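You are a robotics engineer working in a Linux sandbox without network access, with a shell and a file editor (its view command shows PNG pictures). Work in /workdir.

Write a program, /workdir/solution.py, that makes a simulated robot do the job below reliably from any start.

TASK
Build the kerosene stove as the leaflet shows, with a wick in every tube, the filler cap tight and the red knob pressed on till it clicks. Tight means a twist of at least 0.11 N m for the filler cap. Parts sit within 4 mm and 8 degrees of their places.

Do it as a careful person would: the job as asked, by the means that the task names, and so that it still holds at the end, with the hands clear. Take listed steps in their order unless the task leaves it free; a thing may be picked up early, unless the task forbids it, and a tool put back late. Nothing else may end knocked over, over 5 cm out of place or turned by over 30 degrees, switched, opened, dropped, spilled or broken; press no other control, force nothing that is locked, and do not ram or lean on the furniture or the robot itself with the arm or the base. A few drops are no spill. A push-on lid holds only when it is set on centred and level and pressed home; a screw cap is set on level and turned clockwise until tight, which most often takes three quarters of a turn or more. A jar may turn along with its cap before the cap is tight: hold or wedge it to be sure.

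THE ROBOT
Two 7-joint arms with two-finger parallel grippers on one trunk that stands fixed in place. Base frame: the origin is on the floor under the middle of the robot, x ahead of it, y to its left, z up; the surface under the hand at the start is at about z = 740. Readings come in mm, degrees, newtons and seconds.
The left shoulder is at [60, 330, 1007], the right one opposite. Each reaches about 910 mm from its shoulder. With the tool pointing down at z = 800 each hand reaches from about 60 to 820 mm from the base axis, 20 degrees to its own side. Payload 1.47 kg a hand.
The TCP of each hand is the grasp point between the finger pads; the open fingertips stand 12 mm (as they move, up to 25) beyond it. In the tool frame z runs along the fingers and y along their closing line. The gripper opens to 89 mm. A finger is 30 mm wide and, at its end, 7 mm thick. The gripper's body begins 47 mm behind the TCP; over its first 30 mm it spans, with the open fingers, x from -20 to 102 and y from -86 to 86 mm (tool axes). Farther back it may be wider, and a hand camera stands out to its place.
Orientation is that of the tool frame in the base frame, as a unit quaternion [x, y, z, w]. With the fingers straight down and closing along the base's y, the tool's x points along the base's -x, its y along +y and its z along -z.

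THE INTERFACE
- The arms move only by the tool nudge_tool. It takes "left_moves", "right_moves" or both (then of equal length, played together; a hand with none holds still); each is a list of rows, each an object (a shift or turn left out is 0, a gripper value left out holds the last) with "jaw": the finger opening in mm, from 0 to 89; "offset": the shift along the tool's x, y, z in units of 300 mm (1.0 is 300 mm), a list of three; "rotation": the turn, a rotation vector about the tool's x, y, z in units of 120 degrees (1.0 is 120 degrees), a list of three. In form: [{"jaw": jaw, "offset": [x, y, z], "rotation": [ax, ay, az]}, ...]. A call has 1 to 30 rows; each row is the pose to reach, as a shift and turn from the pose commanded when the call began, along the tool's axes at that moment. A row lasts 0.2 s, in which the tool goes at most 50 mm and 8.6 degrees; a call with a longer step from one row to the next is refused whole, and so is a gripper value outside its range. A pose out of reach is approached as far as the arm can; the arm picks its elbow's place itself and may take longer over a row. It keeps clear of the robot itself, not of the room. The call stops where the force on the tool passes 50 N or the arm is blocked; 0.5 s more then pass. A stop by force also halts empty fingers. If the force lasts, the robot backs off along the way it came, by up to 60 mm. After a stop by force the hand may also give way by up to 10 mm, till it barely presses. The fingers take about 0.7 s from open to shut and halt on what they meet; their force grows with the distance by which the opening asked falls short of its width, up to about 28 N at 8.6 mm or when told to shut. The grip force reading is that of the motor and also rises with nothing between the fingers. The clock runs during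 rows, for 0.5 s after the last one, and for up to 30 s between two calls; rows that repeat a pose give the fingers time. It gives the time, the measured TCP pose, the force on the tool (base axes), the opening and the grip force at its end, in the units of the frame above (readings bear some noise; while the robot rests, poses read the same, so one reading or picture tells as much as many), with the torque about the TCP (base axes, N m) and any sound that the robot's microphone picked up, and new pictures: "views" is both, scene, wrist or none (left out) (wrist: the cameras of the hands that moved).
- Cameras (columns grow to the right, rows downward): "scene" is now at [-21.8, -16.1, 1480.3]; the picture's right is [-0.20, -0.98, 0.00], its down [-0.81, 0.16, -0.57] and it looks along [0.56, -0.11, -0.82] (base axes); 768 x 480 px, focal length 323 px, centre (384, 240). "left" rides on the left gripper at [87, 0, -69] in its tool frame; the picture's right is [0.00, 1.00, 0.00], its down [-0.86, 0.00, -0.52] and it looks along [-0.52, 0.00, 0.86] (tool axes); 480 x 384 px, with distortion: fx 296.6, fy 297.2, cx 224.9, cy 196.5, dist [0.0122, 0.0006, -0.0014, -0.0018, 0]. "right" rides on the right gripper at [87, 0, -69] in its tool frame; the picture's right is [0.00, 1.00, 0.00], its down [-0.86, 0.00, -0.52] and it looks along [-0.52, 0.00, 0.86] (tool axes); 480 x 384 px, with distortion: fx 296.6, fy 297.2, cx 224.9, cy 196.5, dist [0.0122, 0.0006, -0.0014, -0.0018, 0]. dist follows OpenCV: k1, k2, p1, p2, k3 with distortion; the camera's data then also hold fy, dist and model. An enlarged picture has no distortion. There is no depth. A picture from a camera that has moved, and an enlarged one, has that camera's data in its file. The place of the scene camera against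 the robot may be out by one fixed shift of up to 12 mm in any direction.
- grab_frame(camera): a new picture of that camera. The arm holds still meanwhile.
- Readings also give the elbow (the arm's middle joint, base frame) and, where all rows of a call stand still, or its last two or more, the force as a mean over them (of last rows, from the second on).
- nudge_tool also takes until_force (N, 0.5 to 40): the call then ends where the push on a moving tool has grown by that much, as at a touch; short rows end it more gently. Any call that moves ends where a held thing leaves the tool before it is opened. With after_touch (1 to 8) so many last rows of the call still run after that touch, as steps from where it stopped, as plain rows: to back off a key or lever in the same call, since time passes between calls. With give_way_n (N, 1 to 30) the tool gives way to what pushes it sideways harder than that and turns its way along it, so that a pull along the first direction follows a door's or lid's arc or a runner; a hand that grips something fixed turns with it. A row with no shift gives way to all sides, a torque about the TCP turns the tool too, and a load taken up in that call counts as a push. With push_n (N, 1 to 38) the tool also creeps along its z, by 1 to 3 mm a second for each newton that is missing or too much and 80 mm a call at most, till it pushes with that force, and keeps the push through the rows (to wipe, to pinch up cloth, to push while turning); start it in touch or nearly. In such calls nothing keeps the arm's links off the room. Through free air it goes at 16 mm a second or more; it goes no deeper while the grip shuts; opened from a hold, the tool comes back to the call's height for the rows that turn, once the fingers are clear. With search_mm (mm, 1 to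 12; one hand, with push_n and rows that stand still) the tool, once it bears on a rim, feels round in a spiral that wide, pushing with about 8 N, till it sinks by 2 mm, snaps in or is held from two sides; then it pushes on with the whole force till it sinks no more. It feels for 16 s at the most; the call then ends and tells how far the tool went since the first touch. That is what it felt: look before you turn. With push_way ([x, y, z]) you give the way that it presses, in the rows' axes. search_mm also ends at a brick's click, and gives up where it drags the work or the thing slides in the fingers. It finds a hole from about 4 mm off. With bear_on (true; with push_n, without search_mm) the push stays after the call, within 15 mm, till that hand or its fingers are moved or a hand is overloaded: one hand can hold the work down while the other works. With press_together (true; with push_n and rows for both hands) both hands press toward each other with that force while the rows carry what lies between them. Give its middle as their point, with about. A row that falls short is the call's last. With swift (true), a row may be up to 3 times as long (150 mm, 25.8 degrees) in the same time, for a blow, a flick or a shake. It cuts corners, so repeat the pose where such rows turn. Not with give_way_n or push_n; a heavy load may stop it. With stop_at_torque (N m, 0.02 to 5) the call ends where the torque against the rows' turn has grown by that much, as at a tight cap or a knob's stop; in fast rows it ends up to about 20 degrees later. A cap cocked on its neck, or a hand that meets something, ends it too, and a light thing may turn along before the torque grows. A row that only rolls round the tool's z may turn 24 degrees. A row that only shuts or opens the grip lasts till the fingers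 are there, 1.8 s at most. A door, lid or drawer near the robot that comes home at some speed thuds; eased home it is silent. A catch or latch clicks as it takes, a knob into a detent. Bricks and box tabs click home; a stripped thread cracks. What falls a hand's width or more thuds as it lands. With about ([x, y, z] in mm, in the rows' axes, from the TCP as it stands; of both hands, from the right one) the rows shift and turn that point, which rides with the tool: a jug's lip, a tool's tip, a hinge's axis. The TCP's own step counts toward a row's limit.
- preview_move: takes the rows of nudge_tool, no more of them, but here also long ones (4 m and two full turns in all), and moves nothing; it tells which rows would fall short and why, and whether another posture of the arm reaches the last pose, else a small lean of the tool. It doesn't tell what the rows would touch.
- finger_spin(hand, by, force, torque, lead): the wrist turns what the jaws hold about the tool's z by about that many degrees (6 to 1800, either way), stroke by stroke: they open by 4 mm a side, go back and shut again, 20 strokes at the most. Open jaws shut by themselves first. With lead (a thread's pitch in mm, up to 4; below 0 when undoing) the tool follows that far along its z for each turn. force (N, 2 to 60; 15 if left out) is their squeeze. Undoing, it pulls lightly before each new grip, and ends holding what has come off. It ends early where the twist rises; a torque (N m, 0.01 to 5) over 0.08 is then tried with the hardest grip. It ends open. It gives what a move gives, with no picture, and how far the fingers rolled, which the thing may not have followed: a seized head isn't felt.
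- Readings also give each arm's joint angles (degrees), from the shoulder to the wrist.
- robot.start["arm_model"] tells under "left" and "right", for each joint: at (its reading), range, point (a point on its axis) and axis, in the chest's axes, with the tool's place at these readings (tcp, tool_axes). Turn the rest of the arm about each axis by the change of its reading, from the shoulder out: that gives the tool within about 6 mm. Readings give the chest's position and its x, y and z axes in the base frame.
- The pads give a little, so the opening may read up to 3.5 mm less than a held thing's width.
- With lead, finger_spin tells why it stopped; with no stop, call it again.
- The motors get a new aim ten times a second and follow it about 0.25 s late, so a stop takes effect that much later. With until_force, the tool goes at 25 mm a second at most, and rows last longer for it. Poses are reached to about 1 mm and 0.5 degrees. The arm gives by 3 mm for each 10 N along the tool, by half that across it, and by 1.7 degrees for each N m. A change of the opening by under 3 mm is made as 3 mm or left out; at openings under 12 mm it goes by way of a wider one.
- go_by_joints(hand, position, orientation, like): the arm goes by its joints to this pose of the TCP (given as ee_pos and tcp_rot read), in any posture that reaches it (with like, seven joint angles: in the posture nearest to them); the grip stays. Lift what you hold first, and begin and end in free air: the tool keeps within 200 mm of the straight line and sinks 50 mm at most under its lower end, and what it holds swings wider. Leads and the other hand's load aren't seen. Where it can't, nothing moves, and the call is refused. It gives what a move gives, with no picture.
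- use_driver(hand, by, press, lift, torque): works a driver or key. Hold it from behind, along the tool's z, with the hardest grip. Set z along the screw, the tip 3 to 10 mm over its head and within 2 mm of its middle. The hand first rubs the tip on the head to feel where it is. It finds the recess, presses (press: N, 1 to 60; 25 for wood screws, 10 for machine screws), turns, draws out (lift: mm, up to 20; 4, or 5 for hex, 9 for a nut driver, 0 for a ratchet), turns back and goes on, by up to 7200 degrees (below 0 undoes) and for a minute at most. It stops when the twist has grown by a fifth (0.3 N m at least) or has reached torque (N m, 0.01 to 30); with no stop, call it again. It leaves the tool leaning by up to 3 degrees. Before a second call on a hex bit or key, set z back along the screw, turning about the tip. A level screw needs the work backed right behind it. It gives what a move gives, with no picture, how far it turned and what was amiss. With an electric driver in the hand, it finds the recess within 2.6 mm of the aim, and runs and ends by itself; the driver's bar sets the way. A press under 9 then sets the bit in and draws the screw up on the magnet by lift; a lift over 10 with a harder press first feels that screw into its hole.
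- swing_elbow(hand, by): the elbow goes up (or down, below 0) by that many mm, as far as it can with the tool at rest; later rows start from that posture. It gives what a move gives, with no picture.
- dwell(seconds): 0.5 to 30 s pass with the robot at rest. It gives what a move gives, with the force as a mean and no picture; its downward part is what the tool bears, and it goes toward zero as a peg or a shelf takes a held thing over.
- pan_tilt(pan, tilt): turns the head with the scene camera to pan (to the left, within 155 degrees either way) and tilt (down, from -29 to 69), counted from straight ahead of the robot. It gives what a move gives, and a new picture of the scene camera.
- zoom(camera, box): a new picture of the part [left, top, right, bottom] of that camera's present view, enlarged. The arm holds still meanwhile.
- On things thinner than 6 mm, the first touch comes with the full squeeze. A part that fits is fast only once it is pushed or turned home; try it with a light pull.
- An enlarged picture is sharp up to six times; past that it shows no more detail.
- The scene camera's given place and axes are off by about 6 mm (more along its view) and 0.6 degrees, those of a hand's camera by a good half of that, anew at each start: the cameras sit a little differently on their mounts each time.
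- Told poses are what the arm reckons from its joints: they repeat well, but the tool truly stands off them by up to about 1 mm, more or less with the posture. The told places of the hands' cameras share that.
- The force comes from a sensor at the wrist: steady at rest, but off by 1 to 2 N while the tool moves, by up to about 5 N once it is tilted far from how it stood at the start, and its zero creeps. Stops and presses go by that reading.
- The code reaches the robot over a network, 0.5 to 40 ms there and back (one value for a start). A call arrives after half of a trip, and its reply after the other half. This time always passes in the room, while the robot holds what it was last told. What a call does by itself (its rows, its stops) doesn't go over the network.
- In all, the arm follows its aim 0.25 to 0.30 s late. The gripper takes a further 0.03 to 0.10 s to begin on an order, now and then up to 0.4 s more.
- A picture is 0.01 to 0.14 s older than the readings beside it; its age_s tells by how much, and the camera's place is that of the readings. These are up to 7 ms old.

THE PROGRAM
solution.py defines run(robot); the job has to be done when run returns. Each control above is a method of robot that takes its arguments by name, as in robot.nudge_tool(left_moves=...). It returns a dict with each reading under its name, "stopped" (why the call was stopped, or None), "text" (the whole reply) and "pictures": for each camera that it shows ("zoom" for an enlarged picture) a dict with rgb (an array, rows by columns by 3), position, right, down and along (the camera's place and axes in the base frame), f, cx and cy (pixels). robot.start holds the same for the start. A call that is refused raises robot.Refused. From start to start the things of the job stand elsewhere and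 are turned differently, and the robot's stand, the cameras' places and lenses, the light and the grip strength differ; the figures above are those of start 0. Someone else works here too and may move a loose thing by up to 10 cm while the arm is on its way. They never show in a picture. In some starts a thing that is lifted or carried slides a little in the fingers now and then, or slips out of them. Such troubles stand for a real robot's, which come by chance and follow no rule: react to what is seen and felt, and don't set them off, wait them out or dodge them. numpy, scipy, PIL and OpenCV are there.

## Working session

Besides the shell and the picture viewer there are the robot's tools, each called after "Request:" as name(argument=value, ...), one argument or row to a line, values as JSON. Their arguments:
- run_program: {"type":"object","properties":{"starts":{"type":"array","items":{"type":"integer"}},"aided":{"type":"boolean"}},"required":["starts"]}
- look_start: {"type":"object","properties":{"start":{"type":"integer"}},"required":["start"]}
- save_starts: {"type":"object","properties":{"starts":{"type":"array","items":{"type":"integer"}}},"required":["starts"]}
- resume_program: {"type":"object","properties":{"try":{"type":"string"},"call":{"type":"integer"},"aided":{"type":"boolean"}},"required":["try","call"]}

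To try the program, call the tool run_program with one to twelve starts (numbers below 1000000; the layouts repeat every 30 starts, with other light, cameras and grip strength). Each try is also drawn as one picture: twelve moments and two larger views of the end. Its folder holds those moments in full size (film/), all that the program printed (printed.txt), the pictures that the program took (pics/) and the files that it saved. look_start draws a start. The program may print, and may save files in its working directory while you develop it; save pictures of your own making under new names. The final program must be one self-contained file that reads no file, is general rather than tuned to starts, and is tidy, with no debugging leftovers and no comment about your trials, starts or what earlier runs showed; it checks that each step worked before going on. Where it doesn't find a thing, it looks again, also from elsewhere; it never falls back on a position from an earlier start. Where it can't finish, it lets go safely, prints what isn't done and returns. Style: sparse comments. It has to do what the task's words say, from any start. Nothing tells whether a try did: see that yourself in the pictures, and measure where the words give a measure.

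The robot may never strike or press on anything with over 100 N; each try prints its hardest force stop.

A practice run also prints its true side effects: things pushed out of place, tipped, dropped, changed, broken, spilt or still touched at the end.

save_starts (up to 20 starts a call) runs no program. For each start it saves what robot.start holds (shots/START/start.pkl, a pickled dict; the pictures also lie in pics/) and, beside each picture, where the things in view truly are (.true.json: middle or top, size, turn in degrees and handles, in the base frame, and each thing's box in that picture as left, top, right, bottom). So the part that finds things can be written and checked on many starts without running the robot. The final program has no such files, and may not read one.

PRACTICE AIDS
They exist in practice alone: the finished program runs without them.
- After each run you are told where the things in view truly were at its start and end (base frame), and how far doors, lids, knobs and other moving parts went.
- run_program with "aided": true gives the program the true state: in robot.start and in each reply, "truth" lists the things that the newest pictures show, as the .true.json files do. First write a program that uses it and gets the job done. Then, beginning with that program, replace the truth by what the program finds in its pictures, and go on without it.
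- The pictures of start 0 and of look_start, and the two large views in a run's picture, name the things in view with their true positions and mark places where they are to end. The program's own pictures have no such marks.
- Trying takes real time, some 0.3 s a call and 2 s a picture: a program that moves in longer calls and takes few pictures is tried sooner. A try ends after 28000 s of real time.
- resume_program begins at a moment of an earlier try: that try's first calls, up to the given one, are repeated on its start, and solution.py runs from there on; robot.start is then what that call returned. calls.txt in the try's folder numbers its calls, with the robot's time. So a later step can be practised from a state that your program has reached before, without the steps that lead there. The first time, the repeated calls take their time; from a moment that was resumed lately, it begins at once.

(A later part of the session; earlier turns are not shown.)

```bash
cd /workdir && cat src/40_arm.py
```

```text
# ---------------------------------------------------------------- arms

class Arm:
    """Its load lay in the tool's frame as taken and now lies at hold; felt is how far it hung below at a touch."""
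    WRIST_BACK, WRIST_ASIDE, UPPER, FORE = 247.0, 76.0, 297.7, 351.2
    NEAR, FAR = 160.0, 636.0
    HOME_JOINTS = [-9, -36, 0, 118, 0, 97, 81]

    def __init__(self, robot, name):
        self.robot, self.name = robot, name
        self.side = 1 if name == 'left' else -1
        self.shoulder = np.array([60.0, 330.0 * self.side, 1007.0])
        self.reply = robot.start
        self.aim = self.pose
        self.home = shift(330, 370 * self.side, 1150) @ tool_down(-90 * self.side)
        self.load = self.grip = self.taken = self.hold = self.felt = None

    def read(self, key):
        return np.array(self.reply[f'{self.name}_{key}'], float)

    @property
    def pose(self):
        pose = shift(*self.read('ee_pos'))
        pose[:3, :3] = Rotation.from_quat(self.read('tcp_rot')).as_matrix()
        return pose

    @property
    def width(self):
        return float(self.read('width'))

    @property
    def empty(self):
        return self.width < 1.5

    def bearing(self, point):
        return np.degrees(np.arctan2(point[1] - self.shoulder[1], point[0] - self.shoulder[0]))

    def winding(self, pose):
        """Roll of the wrist, 0 to 360; the last joint's stops lie at both ends."""
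        return (heading(pose) - self.bearing(pose[:3, 3])) % 360

    def wrist(self, pose):
        flange = carry(pose, [0, 0, -self.WRIST_BACK]) - self.shoulder
        aside = flange - pose[:3, 2] * (flange @ pose[:3, 2])
        return flange - self.WRIST_ASIDE * aside / norm(aside)

    def links(self):
        """Points along the upper arm and the forearm."""
        elbow, wrist = self.read('elbow'), self.shoulder + self.wrist(self.pose)
        return np.vstack([np.linspace(self.shoulder, elbow, 6), np.linspace(elbow, wrist, 7)])

    def bend(self, pose):
        """Angle by which the tool points below the forearm's axis; near 0 the wrist may flip over."""
        wrist = self.wrist(pose)
        span = norm(wrist)
        at_wrist = np.arccos(min(1, (span ** 2 + self.FORE ** 2 - self.UPPER ** 2) / (2 * span * self.FORE)))
        pitch = np.arcsin(wrist[2] / span) - at_wrist - np.radians(12.7)
        return np.degrees(np.arcsin(pose[:3, 2] @ np.r_[wrist[:2] / norm(wrist[:2]) * np.sin(pitch), -np.cos(pitch)]))

    def slack(self, pose):
        """How far inside the arm's reach a pose lies."""
        span = norm(self.wrist(pose))
        if not self.NEAR < span < self.FAR:
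            return min(self.FAR - span, span - self.NEAR)
        return min(self.FAR - span, span - self.NEAR, 3 * (160 - abs(self.winding(pose) - 180)), 3 * self.bend(pose))

    def within_reach(self, pose):
        for _ in range(4):
            wrist = self.wrist(pose)
            excess = norm(wrist) - np.clip(norm(wrist), self.NEAR, self.FAR)
            if not excess:
                break
            pose = shift(*polar(-excess, self.bearing(pose[:3, 3]))) @ pose
        return pose

    def between(self, a, b, fractions):
        """Poses on the way from a to b that keep within reach, and the wrist bent and off its stops."""
        lean_a, lean_b = (turn(z=-heading(p)) @ shift(*-p[:3, 3]) @ p for p in (a, b))
        swing = turn_of(inverse(lean_a) @ lean_b)
        wind_a, wind_b = self.winding(a), self.winding(b)
        least_bend, poses = min(25, self.bend(a), self.bend(b)), []
        for s in fractions:
            point = a[:3, 3] + s * (b[:3, 3] - a[:3, 3])
            yaw = self.bearing(point) + wind_a + s * (wind_b - wind_a)
            pose = shift(*point) @ turn(z=yaw) @ lean_a @ turn(*s * swing)
            if 0.001 < s < 0.999:
                lack = max(0, least_bend - self.bend(pose))
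                pose = shift(*point) @ turn(*polar(lack, self.bearing(point) + 90)) @ shift(*-point) @ pose
                pose = self.within_reach(pose)
            poses.append(pose)
        return poses

    def glide(self, a, b, speed=45.0, ramp=2):
        """Rows of an eased move."""
        marks = np.linspace(0, 1, 25)
        probe = self.between(a, b, marks)
        cost = np.cumsum([0] + [row_count(p, q, speed) for p, q in zip(probe, probe[1:])])
        count = int(np.ceil(cost[-1])) + ramp
        middle = np.arange(count) + 0.5
        steps = np.minimum(1, np.minimum(middle, count - middle) / max(ramp, 0.5))
        poses = [a]
        for pose in self.between(a, b, np.interp(np.cumsum(steps) / steps.sum() * cost[-1], cost, marks)):
            last, parts = poses[-1], int(row_count(poses[-1], pose, 45) / 1.08) + 1
            step = inverse(last) @ pose
            poses += [last @ motion(np.r_[step[:3, 3], turn_of(step)] * (i + 1) / parts) for i in range(parts)]
        return poses[1:]

    def rows(self, poses, jaw=None):
        rows, swing = [], np.zeros(3)
        for pose in poses:
            step = inverse(self.aim) @ pose
            short = turn_of(step)
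            swing = min(short, short * (1 - 360 / max(norm(short), 1e-6)), key=lambda way: norm(way - swing))
            rows.append({'offset': (step[:3, 3] / 300).tolist(), 'rotation': (swing / 120).tolist()})
        return rows if jaw is None else [{**row, 'jaw': float(jaw)} for row in rows]

    def play(self, poses, jaw=None, **options):
        """Runs through the poses; gives the reason for a stop, or None."""
        while poses:
            count = 1
            while count < min(30, len(poses)) and norm(turn_of(inverse(self.aim) @ poses[count])) < 170:
                count += 1
            part, poses = poses[:count], poses[count:]
            self.reply = self.robot.nudge_tool(**{f'{self.name}_moves': self.rows(part, jaw)}, **options)
            self.aim = part[-1]
            self.say(f'play{count}')  #DEV
            stop = self.reply['stopped'] or ('out of reach' if 'out of reach' in self.reply['text'] else None)
            if stop or 'push_n' in options:
                self.aim = self.pose
            if self.load and self.empty:
                part, self.load = self.load, None
                part.pose = self.pose @ self.hold
                raise Trouble(f'the {part.kind.name} slipped out of the fingers')
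            if stop:
                return stop
        return None

    def settle(self):
        """Corrects the commanded pose where a stop has left it unknown."""
        goal = self.aim
        for _ in range(3):
            miss = inverse(goal) @ self.pose
            if norm(miss[:3, 3]) < 1.5 and norm(turn_of(miss)) < 0.8:
                return
            log('   settle', miss[:3, 3], turn_of(miss))  #DEV
            self.aim = self.pose
            if self.feel(goal):
                break
        if norm(self.pose[:3, 3] - goal[:3, 3]) > 3:
            self.aim = self.pose
            raise Trouble(f'the {self.name} hand did not reach its place')

    def move(self, *goals, jaw=None, speed=45.0, rest=2):
        poses = []
        for a, b in zip((self.aim,) + goals, goals):
            poses += self.glide(a, b, speed)
        stop = self.play(poses + [goals[-1]] * rest, jaw)
        if stop:
            raise Trouble(stop)
        self.settle()

    def feel(self, goal, speed=4.0, force=4.0):
        """A slow move that ends at a touch; tells whether it did."""
        self.play(self.glide(self.aim, goal, speed, 1) + [goal], until_force=force)
        return bool(self.reply['stopped'])

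    def jaws(self, opening):
        self.play([self.aim] * 3, opening)
        return self.width

    def can_follow(self, *goals):
        marks = np.linspace(0, 1, 30 // len(goals) + 1)[1:]
        poses = [pose for a, b in zip((self.aim,) + goals, goals) for pose in self.between(a, b, marks)]
        text = self.robot.preview_move(**{f'{self.name}_moves': self.rows(poses)})['text']
        log('   preview', text[:300])  #DEV
        return 'every row is in reach' in text

    @property
    def twisted(self):
        joints = self.read('joint angles')
        return abs(joints[2]) > 55 or abs(joints[4]) > 110 or joints[5] < 0

    def untwist(self):
        """Goes home by the joints, into a posture with the elbow up."""
        self.reply = self.robot.go_by_joints(
            hand=self.name, position=self.home[:3, 3].tolist(), like=self.HOME_JOINTS,
            orientation=Rotation.from_matrix(self.home[:3, :3]).as_quat().tolist())
        self.aim = self.pose
        self.say('untwist')  #DEV

    def raise_elbow(self):
        wrist = self.wrist(self.aim)
        span = norm(wrist)
        along = (span ** 2 + self.UPPER ** 2 - self.FORE ** 2) / (2 * span)
        across = np.sqrt(max(self.UPPER ** 2 - along ** 2, 0))
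        top = self.shoulder[2] + (along * wrist[2] + across * norm(wrist[:2])) / span
        sag = top - self.read('elbow')[2]
        if sag > 20:
            with contextlib.suppress(self.robot.Refused):
                self.reply = self.robot.swing_elbow(hand=self.name, by=float(sag))
            self.say(f'elbow {sag:.0f}')  #DEV

    def say(self, tag):  #DEV
        L, h = self.reply, self.name  #DEV
        extra = [l for l in L['text'].split('\n') if not l.startswith(('time', 'left_', 'right_', 'chest', 'head', 'left joints', 'right joints'))]  #DEV
        log('   ', tag, 't', L['time'], h[0], L[h + '_ee_pos'], 'y%.0f l%.0f' % (heading(self.pose), 180 - lean(self.pose)), 'F', L[h + '_ft_force'], 'Tz', L[h + '_ft_torque'][2], 'w', L[h + '_width'], 'q', [int(q) for q in L[h + '_joint angles']], 'b%.0f' % self.bend(self.pose), 'e', (self.pose - self.aim)[:3, 3].round(1), extra or '')  #DEV
```

```bash
cd /workdir && cat src/50_bench.py; ls runs/024_start135
```

```text
# ---------------------------------------------------------------- the workplace

MIDDLE = np.array([520.0, 0.0, TABLE])


class Obstacles:
    def __init__(self, things, boards):
        self.points = np.vstack([np.zeros((0, 3))] + [thing.cloud for thing in things])
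        self.boards = boards

    def gap(self, arm, pose, width):
        """Room around the hand and the forearm, up to 25. The ground is known well and counts as farther."""
        middle, half = hand_boxes(round(width))
        ground = (carry(pose, middle)[:, 2] - half @ np.abs(pose[2, :3])).min() - TABLE
        if ground < BOARD - TABLE + 8:
            ground = min(ground, hand_distance(pose, width, self.boards))
        points = self.points[np.abs(self.points[:, :2] - pose[:2, 3]).max(1) < 550]
        gap = min(3 * (ground - 1), hand_distance(pose, width, points))
        wrist = arm.wrist(pose)
        forearm = arm.shoulder + np.outer([1, 0.87, 0.74], wrist)
        points = points[points[:, 2] > forearm[:, 2].min() - LINK_RADIUS - 25]
        return min(gap, norm(points[:, None] - forearm).min(initial=100) - LINK_RADIUS)

    def carrying_gap(self, arm, pose, width):
        gap = self.gap(arm, pose, width)
        if arm.load:
            kind, held = arm.load.kind, pose @ arm.hold
            local = carry(inverse(held), self.points)
            near = (norm(local[:, :2]) < kind.radius + 25) & (np.abs(local[:, 2] - kind.height / 2) < kind.height / 2 + 25)
            gap = min(gap, kind.shape.distance(local[near]).min(initial=25), kind.shape.lowest(held) - BOARD)
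        return gap


class Bench:
    """The table as the cameras have shown it, and the ways over it."""

    def __init__(self, robot):
        self.robot = robot
        self.arms = [Arm(robot, 'left'), Arm(robot, 'right')]
        self.cameras = {name: Camera(name, robot.start['pictures'][name], arm)
                        for name, arm in zip(('left', 'right', 'scene'), self.arms + [None])}
        self.tank = None
        self.fixtures, self.loose, self.fitted, self.first_views = [], [], [], []
        self.boards, self.ground, self.bounds = np.zeros((0, 3)), np.zeros((0, 4)), np.zeros((1, 3))
        self.detours = itertools.cycle([(0, 300, 0), (130, 250, 40), (-60, 400, -35)])

    def parts(self):
        for part in self.fitted:
            part.pose = self.tank.pose @ part.seat
        return [self.tank] * (self.tank is not None) + self.fitted + self.loose

    def things(self, *without):
        """All that stands on the table."""
        return [thing for thing in self.parts() + self.fixtures if thing not in without]

    def obstacles(self, *without):
        return Obstacles(self.things(*without), self.boards)

    def around(self, point, *without):
        """What may hide something at that point."""
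        for arm in self.arms:
            if arm.load:
                arm.load.pose = arm.pose @ arm.hold
        things = self.things() + [arm.load for arm in self.arms if arm.load]
        return [thing for thing in things if thing not in without and norm(thing.pose[:2, 3] - point[:2]) < 260]

    def missing(self, kind):
        known = self.loose + self.fitted + [arm.load for arm in self.arms if arm.load]
        return kind.count - sum(part.kind is kind for part in known)

    def clearings(self, part):
        """Some free and flat spots amid the work, to set a part down on; the handiest first."""
        outside = (self.ground[:, :2] @ self.bounds[:, :2].T + self.bounds[:, 2]).max(1)
        size = part.kind.span if lean(part.pose) > 45 else part.kind.radius
        spots = self.ground[(self.ground[:, 3] > min(size + 15, 60)) & (outside < 20)]
        room = cKDTree(self.obstacles(part).points[:, :2]).query(spots[:, :2])[0]
        worth = np.minimum(room, 120) + np.minimum(spots[:, 3], 60) - 0.25 * norm(spots[:, :2] - (430, 0))
        chosen = []
        for i in np.argsort(-worth):
            if room[i] > size + 20 and all(norm(spots[i, :3] - spot) > 100 for spot in chosen):
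                chosen.append(spots[i, :3])
        return chosen[:4]

    # -- ways

    def travel(self, arm, goal, jaw=None):
        """Up, across and down, as low as leaves room."""
        obstacles, start, width = self.obstacles(), arm.aim, max(arm.width, jaw or 0)
        ends = [(pose[:3, 3], obstacles.carrying_gap(arm, pose, width)) for pose in (start, goal)]
        ends = [(end, min(gap - 1, 0.7 * gap)) for end, gap in ends]

        def clear(a, b):
            steps = int(norm(a[:3, 3] - b[:3, 3]) / 20 + norm(turn_of(inverse(a) @ b)) / 10) + 2
            return all(obstacles.carrying_gap(arm, pose, width)
                       > min([18] + [gap + 0.1 * norm(pose[:2, 3] - end[:2]) for end, gap in ends])
                       for pose in arm.between(a, b, np.linspace(0, 1, steps)))

        def exits(pose, height, sideways):
            """The free ways from a pose up to that height."""
            def raised(low, back=0):
                return arm.within_reach(shift(*polar(-back, arm.bearing(low[:3, 3])), height - low[2, 3]) @ low)

            ways = [[pose, raised(pose)]] + [[pose, raised(pose), raised(pose, 80)]] * sideways
            asides = [shift(*polar(110, angle)) @ pose for angle in range(0, 360, 45) if sideways]
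            ways += [[pose, aside, raised(aside)] for aside in asides if arm.slack(aside) > 5]
            return [way for way in ways if all(clear(a, b) for a, b in zip(way, way[1:]))]

        for sideways, height in itertools.product((False, True), np.arange(max(start[2, 3], goal[2, 3]), 1250, 20)):
            for up, down in itertools.product(exits(start, height, sideways), exits(goal, height, sideways)):
                if clear(up[-1], down[-1]):
                    log(f'  travel {arm.name} at {height:.0f} {len(up)} {len(down)} to', goal[:3, 3])  #DEV
                    way = up + down[::-1]
                    way = [b for a, b in zip(way, way[1:]) if not np.allclose(a, b, atol=0.001)] or [goal]
                    arm.move(*way, jaw=jaw, speed=25 if arm.load else 45)
                    return arm.raise_elbow()
        raise Trouble(f'there is no free way for the {arm.name} hand')

    def park(self, arm):
        if not np.allclose(arm.aim, arm.home, rtol=0.01, atol=0.05):
            try:
                self.travel(arm, arm.home)
            except Trouble:
                if arm.aim[2, 3] < 1020:
                    raise
                return arm.untwist()
        if np.abs(arm.read('joint angles') - arm.HOME_JOINTS).max() > 30:
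            arm.untwist()

    def ready(self, arm):
        """Gives this arm the room and a good posture."""
        self.park(self.arms[arm.side > 0])
        if arm.twisted:
            self.park(arm)

    def hover_to_see(self, arm, point, distance, winding):
        """Brings the hand's camera over a point, with the wrist rolled about so far; tells whether it could."""
        options = []
        for wind, tilt, aside, more in itertools.product(range(25, 340, 10), range(-10, 50, 10), (10, 18, 26, 34), (0, 60)):
            axes = tool_down(arm.bearing(point) + wind * arm.side, tilt)
            eye = point - (distance + more) * (axes @ turn(y=-aside))[:3, 2]
            pose = shift(*eye - carry(axes, self.cameras[arm.name].mount[:3, 3])) @ axes
            if pose[2, 3] > 1040 and arm.slack(pose) > 10:
                options.append((abs(wind - winding) + 0.7 * abs(tilt) + 0.5 * abs(aside - 26) + 0.2 * more, pose))
        obstacles = self.obstacles()
        for _, pose in sorted(options, key=lambda option: option[0]):
            if obstacles.carrying_gap(arm, pose, arm.width) > 20:
                self.ready(arm)
                with contextlib.suppress(Trouble):
                    self.travel(arm, pose)
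                    return True
                break
        return False

    # -- looking

    def look(self, name, point=None, radius=0):
        """A list with one new view of the point, or of all that the camera sees; empty if it is out of sight."""
        camera = self.cameras[name]
        box = [0, 0, *camera.size.tolist()] if point is None else camera.box(point, radius)
        if box is None:
            return []
        picture = self.robot.zoom(camera=name, box=box)['pictures']['zoom']
        view = View(picture, camera, [(arm.pose, arm.width) for arm in self.arms],
                    np.vstack([arm.links() for arm in self.arms]))
        note_view(view, picture)  #DEV
        return [view]

    def look_over_table(self):
        for arm in self.arms:
            self.park(arm)
        views = [view for x in (380, 660) for y in (-340, 0, 340) for view in self.look('scene', [x, y, 780], 190)]
        for view, before in zip(views, self.first_views):
            view.before = before
        return views

    def look_round(self, point, radius):
        """Close views of a point from all sides."""
        arm, views = self.arms[int(point[1] < 0)], []
        for winding in (70, 180, 290):
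            if self.hover_to_see(arm, point, 410, winding):
                views += self.look(arm.name, point, radius)
        self.park(arm)
        return views + self.look('scene', point, radius)

    def fly_over(self, middle):
        """The hands' views of the table and closer ones of its middle, each time from other places."""
        ahead, aside, roll = next(self.detours)
        middle, views, close = middle + 70 * UP, [], []
        for arm in self.arms:
            views += self.look(arm.name)
            board = middle + [ahead, aside * arm.side, -50]
            for point, distance, winding in ((board, 450, 230), (middle, 370, 290), (middle, 370, 180),
                                             (middle, 370, 70), (board, 450, 80)):
                if self.hover_to_see(arm, point, distance, winding + roll):
                    views += self.look(arm.name)
                    close += self.look(arm.name, point, 125) if point is middle else []
            self.park(arm)
        return views, close

    def stove(self):
        """The tank with those fitted parts that show clear edges, and those parts."""
        shape = TANK
        parts = [part for part in self.fitted if part.kind.name in ('red knob', 'filler cap', 'heat shield')]
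        for part in parts:
            shape += part.shape.moved(*part.seat[:3, 3])
        if any(part.kind.name == 'outer sleeve' for part in self.fitted):
            shape += tube(57, 71, 160)
        return shape, parts

    def find_tank(self, views):
        shape, parts = self.stove()
        if self.tank:
            pose = self.tank.pose
            fit = Fit(shape, pose, pose, [3, 3, 0, 0, 0, 1.5], nearest_views(views, self.tank.middle, 2),
                      [part for part in self.fitted if part not in parts])
            if fit.search().refine().quality() > 0.45:
                self.tank.pose = fit.pose
                return
        guesses = standing_guesses(replace(STOVE, shape=shape), Area(views, (200, -550), (950, 550), 3), [])
        found = detect(1, guesses, views, [])
        if not found:
            raise Trouble('the tank is not to be seen')
        self.tank = Part(STOVE, shift(*found[0].pose[:2, 3], TABLE) @ turn(z=heading(found[0].pose)))

    def calibrate(self, close, scene):
        """Takes the cameras' mounting errors from the tank, which all of them see."""
        pose = self.tank.pose
        singles = [Fit(TANK, pose, pose, [9, 9, 0, 0, 0, 1], [view]).search(8) for view in close]
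        singles = [single for single in singles if single.quality() > 0.4]
        if len({single.views[0].camera for single in singles}) < 2 or len(singles) < 4:
            raise Trouble('the hands do not see the tank')
        pose = pose @ motion(np.mean([single.change for single in singles], 0))
        fit = Fit(TANK, pose, pose @ shift(z=80), [6, 6, 0, 0, 0, 1], [single.views[0] for single in singles])
        for view, single in zip(fit.views, singles):
            found, meant = (carry(p, 80 * UP) for p in (single.pose, pose))
            fit.slips[view] = (view.project(found) - view.project(meant)) / view.scale(meant)
        fit.refine((4, 4, 3, 2, 1.5), True)
        axes, camera = fit.pose @ shift(z=80), self.cameras['scene']
        seen = Fit(TANK, fit.pose, axes, [15, 15, 0, 0, 0, 1], scene).search(8)
        camera.error = inverse(camera.mount) @ fit.pose @ inverse(seen.pose) @ camera.mount @ camera.error
        seen = Fit(TANK, fit.pose, axes, [0] * 6, scene).refine((4, 3, 2, 1.5, 1.5), True)
        log('calibrated', fit.pose[:3, 3], heading(fit.pose), fit.quality(), seen.quality(), [c.error[:3, 3] for c in self.cameras.values()])  #DEV
        if min(fit.quality(), seen.quality()) < 0.45:
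            raise Trouble('the cameras do not agree on the tank')
        self.tank.pose = fit.pose

    def get_bearings(self):
        """The first look at the table."""
        self.tank, self.fixtures, self.loose = None, [], []
        for camera in self.cameras.values():
            camera.error = np.eye(4)
        scene, whole = self.look_over_table(), self.look('scene')
        balance(self.cameras['scene'], whole, MIDDLE)
        try:
            self.find_tank(scene)
        except Trouble:
            views = self.fly_over(MIDDLE)[0]
            for arm in self.arms:
                balance(self.cameras[arm.name], views, MIDDLE)
            self.find_tank(scene + views)
        self.fixtures = find_leaflet(whole + scene, self.tank.pose[:3, 3])
        views, close = self.fly_over(self.tank.pose[:3, 3])
        self.calibrate(close, scene)
        for camera in self.cameras.values():
            balance(camera, scene + views, self.tank.pose[:3, 3])
        self.map_ground(scene + views)
        self.find_parts(scene + views, wary=False)
        if any(self.missing(kind) for kind in KINDS.values()):
            self.survey(KINDS.values())
        self.first_views = scene
        self.bounds = ConvexHull(np.vstack([self.tank.cloud] + [part.middle for part in self.loose])[:, :2]).equations

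    def survey(self, needed, spot=None):
        """Looks for the parts anew, first near a spot, then all over while a needed one is missing."""
        for round_ in range(3):
            views = self.look_over_table()
            self.find_tank(views)
            if spot is not None and not round_:
                views += self.look_round(spot, 150)
            else:
                wide, close = self.fly_over(self.tank.pose[:3, 3])
                self.map_ground(views + wide)
                views += wide + close
            self.find_parts(views, wary=True)
            if not any(self.missing(kind) for kind in needed):
                return

    def table(self, views):
        x, y = self.tank.pose[:2, 3]
        return Area(views, (x - 330, y - 680), (x + 420, y + 680))

    def map_ground(self, views):
        """Notes where the boards lie, and for the bare places how far the next thing or edge is."""
        area, ground = self.table(views), []
        for paint, z in ((BARE, TABLE), (WOOD, BOARD)):
            mask = cv2.morphologyEx(np.uint8(area.paint(paint, z) > 0.45), cv2.MORPH_OPEN, np.ones((3, 3)))
            margin = area.step * cv2.distanceTransform(np.pad(mask, 1), cv2.DIST_L2, 3)[1:-1, 1:-1]
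            ground.append(np.dstack([area.xy, 0 * margin + z, margin])[::5, ::5].reshape(-1, 4))
        spots = area.xy[::2, ::2][cv2.dilate(mask, None, iterations=2)[::2, ::2] > 0]
        self.boards, self.ground = np.c_[spots, np.full(len(spots), BOARD)], np.vstack(ground)

    def still_there(self, part, views):
        others = self.around(part.middle, part)
        fit = Fit(part.shape, part.pose, part.axes, [2, 2, 1.5, 1, 1, 0], nearest_views(views, part.middle, 3, others), others)
        return fit.search(4).refine().quality() > 0.28 or fit.seen < 25

    def guesses(self, kind, table, strays):
        if not strays:
            return list(itertools.islice(standing_guesses(kind, table, self.parts()), 60))
        stove = Area(table.views, self.tank.pose[:2, 3] - 130, self.tank.pose[:2, 3] + 130)
        guesses = (stray_guesses(kind, table, TABLE + 9 * np.arange(4), self.things())
                   + stray_guesses(kind, stove, TABLE + 9 * np.arange(4, 20), self.things()))
        return sorted(guesses, key=lambda guess: -guess[0])

    def find_parts(self, views, wary):
        """Keeps the loose parts that are still there and adds the missing ones. Those in doubt get a closer look."""
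        self.loose = [part for part in self.loose if self.still_there(part, views)]
        note_bench(self, views)  #DEV
        table = self.table(views)
        for strays, kind in itertools.product((False, True), KINDS.values()):
            guesses = self.guesses(kind, table, strays) if self.missing(kind) else []
            for _ in range(3):
                others = [thing for thing in self.things() if thing.shape is not kind.holder]
                found = detect(self.missing(kind), guesses, views, others)
                for part in found:
                    guesses = [guess for guess in guesses if not guess[1].clashes([part])]
                    if part.in_holder:
                        self.note_holder(part)
                    if part.in_holder or not (wary or strays or kind.tumbles) or self.confirm(part):
                        self.loose.append(part)
                        if not part.in_holder: log('  ', part.kind.name, part.middle, 'lean %.1f' % lean(part.pose), 'axis', part.pose[:3, 2])  #DEV
                if not found or not self.missing(kind):
                    break

    def note_holder(self, part):
        self.fixtures = [thing for thing in self.fixtures if norm(thing.pose[:2, 3] - part.pose[:2, 3]) > 15]
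        self.fixtures.append(Thing(part.kind.holder, part.pose))

    def confirm(self, part):
        views = self.look_round(part.middle, 25 + part.kind.span)
        dump('close', dict(kind=part.kind.name, pose=part.pose, stray=part.stray, views=[(v.number, v.pose, v.play) for v in views], others=[(name_of(o.shape), o.pose) for o in self.things()]))  #DEV
        quality = recognise(part, views, self.things())
        log(f'   examined {part.kind.name} q {quality:.2f}', part.middle)  #DEV
        return quality > 0.45

    def refit(self, part, arm):
        """Measures a loose part from close by."""
        views = self.look(arm.name, part.middle, 25 + part.kind.span) + self.look('scene', part.middle, 45 + part.kind.span)
        fit = close_fit(part, views, self.around(part.middle, part))
        note_fit('refit', fit, part.pose)  #DEV
        if fit.quality() < 0.35:
            raise Trouble(f'the {part.kind.name} is not where it was')
        part.pose = fit.pose

    def sight(self, arm, point, radius):
        """Follows the tank, and gives new views of the point that agree with it."""
        views, (shape, parts), followed = [], self.stove(), False
        for view in self.look(arm.name, point, radius) + self.look('scene', point, radius + 20):
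            others = self.around(point, self.tank, *parts)
            fit = Fit(shape, self.tank.pose, shift(*point), [2, 2, 1.5, 0, 0, 0.6], [view], others)
            sure = fit.search(4).refine().quality() > 0.4 and fit.seen > 60
            note_fit('tank', fit, self.tank.pose)  #DEV
            if sure and view.camera.arm:
                self.tank.pose = shift(z=TABLE - fit.pose[2, 3]) @ fit.pose
            if sure:
                view.told, view.play = self.tank.pose @ inverse(fit.pose) @ view.told, 0.0005
            if sure or view.camera.arm:
                views.append(view)
            followed |= sure
        if not followed:
            raise Trouble('the tank is not where it was')
        return views
calls.txt
dump.pkl
film
film.png
fit001_refit.jpg
fit002_refit.jpg
fit005_held.jpg
fit008_held.jpg
fit011_seated.jpg
fit012_refit.jpg
fit013_refit.jpg
fit016_held.jpg
fit019_seated.jpg
fit024_seated.jpg
fit025_refit.jpg
fit026_refit.jpg
fit029_held.jpg
fit032_seated.jpg
fit033_refit.jpg
fit036_held.jpg
fit039_seated.jpg
fit040_refit.jpg
fit041_refit.jpg
fit043_tank.jpg
fit044_held.jpg
fit046_tank.jpg
fit047_seated.jpg
fit048_refit.jpg
fit051_held.jpg
fit054_seated.jpg
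fit055_refit.jpg
fit056_refit.jpg
fit059_held.jpg
fit062_seated.jpg
fit063_refit.jpg
fit066_held.jpg
fit069_seated.jpg
fit070_refit.jpg
fit073_held.jpg
fit076_seated.jpg
fit077_refit.jpg
fit080_held.jpg
fit083_seated.jpg
fit084_refit.jpg
fit087_held.jpg
fit090_seated.jpg
fit091_refit.jpg
fit094_held.jpg
fit097_seated.jpg
fit098_refit.jpg
fit101_held.jpg
fit104_seated.jpg
fit105_refit.jpg
fit108_held.jpg
fit111_seated.jpg
fit112_refit.jpg
fit115_held.jpg
fit118_held.jpg
fit121_held.jpg
fit124_held.jpg
fit127_seated.jpg
fit128_refit.jpg
fit131_held.jpg
fit134_held.jpg
fit137_seated.jpg
fit138_refit.jpg
fit141_held.jpg
fit144_seated.jpg
fit145_refit.jpg
fit148_held.jpg
fit151_held.jpg
fit154_held.jpg
fit157_seated.jpg
fit158_refit.jpg
log.txt
pics
printed.txt
solution.py
```

```bash
cd /workdir && for r in 135 136 137; do echo "== $r"; grep -nE "####|====|TROUBLE|^plan|examined" runs/024_start$r/log.txt | tail -42 | cut -c1-170; done
```

```text
== 135
611:plan wick cost 11.5 left slant 12 12 wind 186 187 open 26 level 36 stopover False cpu 193
639:==== wick go 0 t 1037 cpu 197
640:plan wick cost 4.7 left slant 0 0 wind 252 252 open 26 level 36 stopover False cpu 198
670:==== wick go 0 t 1078 cpu 202
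671:plan wick cost 11.7 left slant 12 12 wind 317 316 open 26 level 36 stopover False cpu 205
700:==== inner sleeve go 0 t 1117 cpu 209
701:plan inner sleeve cost 3.0 right slant 16 0 wind 102 105 open 79 level 60 stopover False cpu 210
734:==== flame spreader go 0 t 1159 cpu 215
735:plan flame spreader cost 0.4 right slant 1 0 wind 102 105 open 34 level 14 stopover False cpu 216
762:==== outer sleeve go 0 t 1191 cpu 221
763:plan outer sleeve cost 7.6 right slant 0 0 wind 156 159 open 20 level 82 stopover False cpu 224
809:==== heat shield go 0 t 1249 cpu 240
810:plan heat shield cost 19.8 right slant 7 12 wind 138 139 open 20 level 101 stopover False cpu 245
844:==== leg go 0 t 1300 cpu 253
845:plan leg cost 2.3 right slant 0 0 wind 145 141 open 30 level 103 stopover False cpu 255
872:==== leg go 0 t 1337 cpu 260
873:plan leg cost 6.4 right slant 0 0 wind 110 108 open 30 level 103 stopover False cpu 262
915:==== leg go 0 t 1384 cpu 271
916:plan leg cost 4.7 right slant 0 0 wind 244 246 open 30 level 103 stopover False cpu 273
927:#### dropped leg [285.5  -37.73 940.08]
929:TROUBLE the leg slipped out of the fingers
930:==== leg go 1 t 1409 cpu 275
952:   examined leg q 0.41 [251.82  12.63 771.09]
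979:   examined leg q 0.34 [339.68 155.68 917.41]
1006:   examined leg q 0.41 [390.04 176.6  843.26]
1051:   examined leg q 0.65 [264.48  16.97 745.14]
1053:TROUBLE no hand can bring the leg to its place
1054:==== leg go 2 t 1647 cpu 373
1084:   examined leg q 0.68 [262.32  15.64 745.19]
1086:TROUBLE no hand can bring the leg to its place
1087:==== leg go 3 t 1737 cpu 413
1113:   examined leg q 0.62 [262.15  16.78 744.61]
1115:TROUBLE no hand can bring the leg to its place
1116:==== leg go 4 t 1822 cpu 449
1146:   examined leg q 0.69 [262.6   16.98 745.99]
1148:TROUBLE no hand can bring the leg to its place
1149:==== leg go 5 t 1909 cpu 486
1175:   examined leg q 0.69 [262.63  17.11 745.81]
1177:TROUBLE no hand can bring the leg to its place
1178:==== leg go 6 t 1995 cpu 522
1204:   examined leg q 0.66 [262.6   16.27 746.53]
1206:TROUBLE no hand can bring the leg to its place
== 136
627:plan wick cost 0.8 left slant 0 0 wind 256 258 open 26 level 36 stopover False cpu 179
663:==== wick go 0 t 1046 cpu 184
664:plan wick cost 3.8 left slant 0 0 wind 307 310 open 26 level 36 stopover False cpu 186
698:==== inner sleeve go 0 t 1086 cpu 192
699:plan inner sleeve cost 0.8 right slant 1 0 wind 97 97 open 79 level 60 stopover False cpu 192
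728:==== flame spreader go 0 t 1125 cpu 197
729:plan flame spreader cost 0.1 right slant 0 0 wind 106 107 open 34 level 14 stopover False cpu 197
758:==== outer sleeve go 0 t 1156 cpu 201
759:plan outer sleeve cost 6.3 right slant 0 0 wind 169 171 open 20 level 82 stopover False cpu 203
792:==== heat shield go 0 t 1200 cpu 213
793:plan heat shield cost 17.0 right slant 6 12 wind 158 153 open 20 level 101 stopover False cpu 216
826:==== leg go 0 t 1247 cpu 224
827:plan leg cost 5.5 right slant 13 12 wind 154 160 open 30 level 103 stopover False cpu 226
854:==== leg go 0 t 1282 cpu 230
855:plan leg cost 2.3 right slant 0 0 wind 43 43 open 30 level 103 stopover False cpu 231
866:#### dropped leg [ 545.57 -206.22  840.98]
868:TROUBLE the leg slipped out of the fingers
869:==== leg go 1 t 1304 cpu 233
918:   examined leg q 0.63 [ 577.79 -211.19  745.98]
920:plan leg cost 1.7 right slant 0 0 wind 42 43 open 30 level 103 stopover False cpu 274
947:==== leg go 0 t 1430 cpu 279
948:TROUBLE no hand can bring the leg to its place
949:==== leg go 1 t 1430 cpu 282
964:TROUBLE no hand can bring the leg to its place
965:==== leg go 2 t 1466 cpu 287
1007:   examined leg q 0.43 [ 578.4  -213.03  749.02]
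1035:   examined leg q 0.27 [487.51  20.76 912.01]
1067:   examined leg q 0.39 [ 559.11 -517.71  745.83]
1129:   examined leg q 0.50 [ 577.93 -211.51  746.33]
1131:TROUBLE no hand can bring the leg to its place
1132:==== leg go 3 t 1737 cpu 403
1162:   examined leg q 0.66 [ 577.64 -211.11  746.42]
1164:TROUBLE no hand can bring the leg to its place
1165:==== leg go 4 t 1818 cpu 437
1202:   examined leg q 0.63 [ 577.78 -211.    745.88]
1204:TROUBLE no hand can bring the leg to its place
1205:==== leg go 5 t 1905 cpu 474
1251:   examined leg q 0.63 [ 577.65 -210.95  745.93]
1253:TROUBLE no hand can bring the leg to its place
1254:==== leg go 6 t 1992 cpu 515
1294:   examined leg q 0.62 [ 577.76 -211.16  745.88]
1296:TROUBLE no hand can bring the leg to its place
== 137
982:plan inner sleeve cost 10.2 right slant 22 31 wind 154 152 open 79 level 60 stopover False cpu 369
1009:==== flame spreader go 0 t 1764 cpu 374
1010:plan flame spreader cost 0.3 right slant 0 0 wind 150 152 open 34 level 14 stopover False cpu 376
1037:==== outer sleeve go 0 t 1796 cpu 380
1038:plan outer sleeve cost 5.1 right slant 0 0 wind 142 136 open 20 level 82 stopover False cpu 381
1071:==== heat shield go 0 t 1840 cpu 390
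1072:plan heat shield cost 20.7 right slant 22 22 wind 212 217 open 20 level 101 stopover False cpu 394
1080:#### dropped heat shield [ 689.44 -296.06  793.61]
1082:TROUBLE the heat shield slipped out of the fingers
1083:==== heat shield go 1 t 1858 cpu 394
1111:   examined heat shield q 0.76 [ 686.86 -292.6   806.03]
1113:plan heat shield cost 20.8 right slant 12 12 wind 108 114 open 20 level 101 stopover False cpu 403
1146:==== leg go 0 t 1964 cpu 411
1147:plan leg cost 8.1 left slant 1 0 wind 237 230 open 30 level 103 stopover False cpu 413
1233:==== leg go 0 t 2062 cpu 424
1234:plan leg cost 1.3 right slant 1 0 wind 65 60 open 30 level 103 stopover False cpu 426
1249:#### dropped leg [522.74 -82.4  839.48]
1251:TROUBLE the leg slipped out of the fingers
1252:==== leg go 1 t 2088 cpu 428
1284:   examined leg q 0.78 [ 579.77 -118.43  755.04]
1286:plan leg cost 46.0 right slant 36 60 wind 164 251 open 30 level 85 stopover False cpu 455
1294:TROUBLE the fingers met something on the way to the leg
1295:==== leg go 2 t 2186 cpu 456
1332:   examined leg q 0.79 [ 579.98 -118.25  755.37]
1334:plan leg cost 46.0 right slant 36 60 wind 164 252 open 30 level 85 stopover False cpu 487
1344:TROUBLE the fingers met something on the way to the leg
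1345:==== leg go 3 t 2292 cpu 488
1376:   examined leg q 0.79 [ 580.54 -117.88  754.88]
1378:plan leg cost 46.3 right slant 36 60 wind 164 252 open 30 level 85 stopover False cpu 517
1386:TROUBLE the fingers met something on the way to the leg
1387:==== leg go 4 t 2394 cpu 518
1418:   examined leg q 0.78 [ 580.48 -117.5   756.19]
1420:plan leg cost 46.2 right slant 36 60 wind 164 252 open 30 level 85 stopover False cpu 548
1430:TROUBLE the fingers met something on the way to the leg
1431:==== leg go 5 t 2496 cpu 549
1462:   examined leg q 0.78 [ 581.06 -117.51  755.92]
1464:plan leg cost 46.2 right slant 35 60 wind 164 252 open 30 level 85 stopover False cpu 580
1474:TROUBLE the fingers met something on the way to the leg
1475:==== leg go 6 t 2599 cpu 581
1504:   examined leg q 0.77 [ 580.87 -117.3   756.48]
1506:plan leg cost 46.2 right slant 36 60 wind 164 252 open 30 level 85 stopover False cpu 613
1514:TROUBLE the fingers met something on the way to the leg
```

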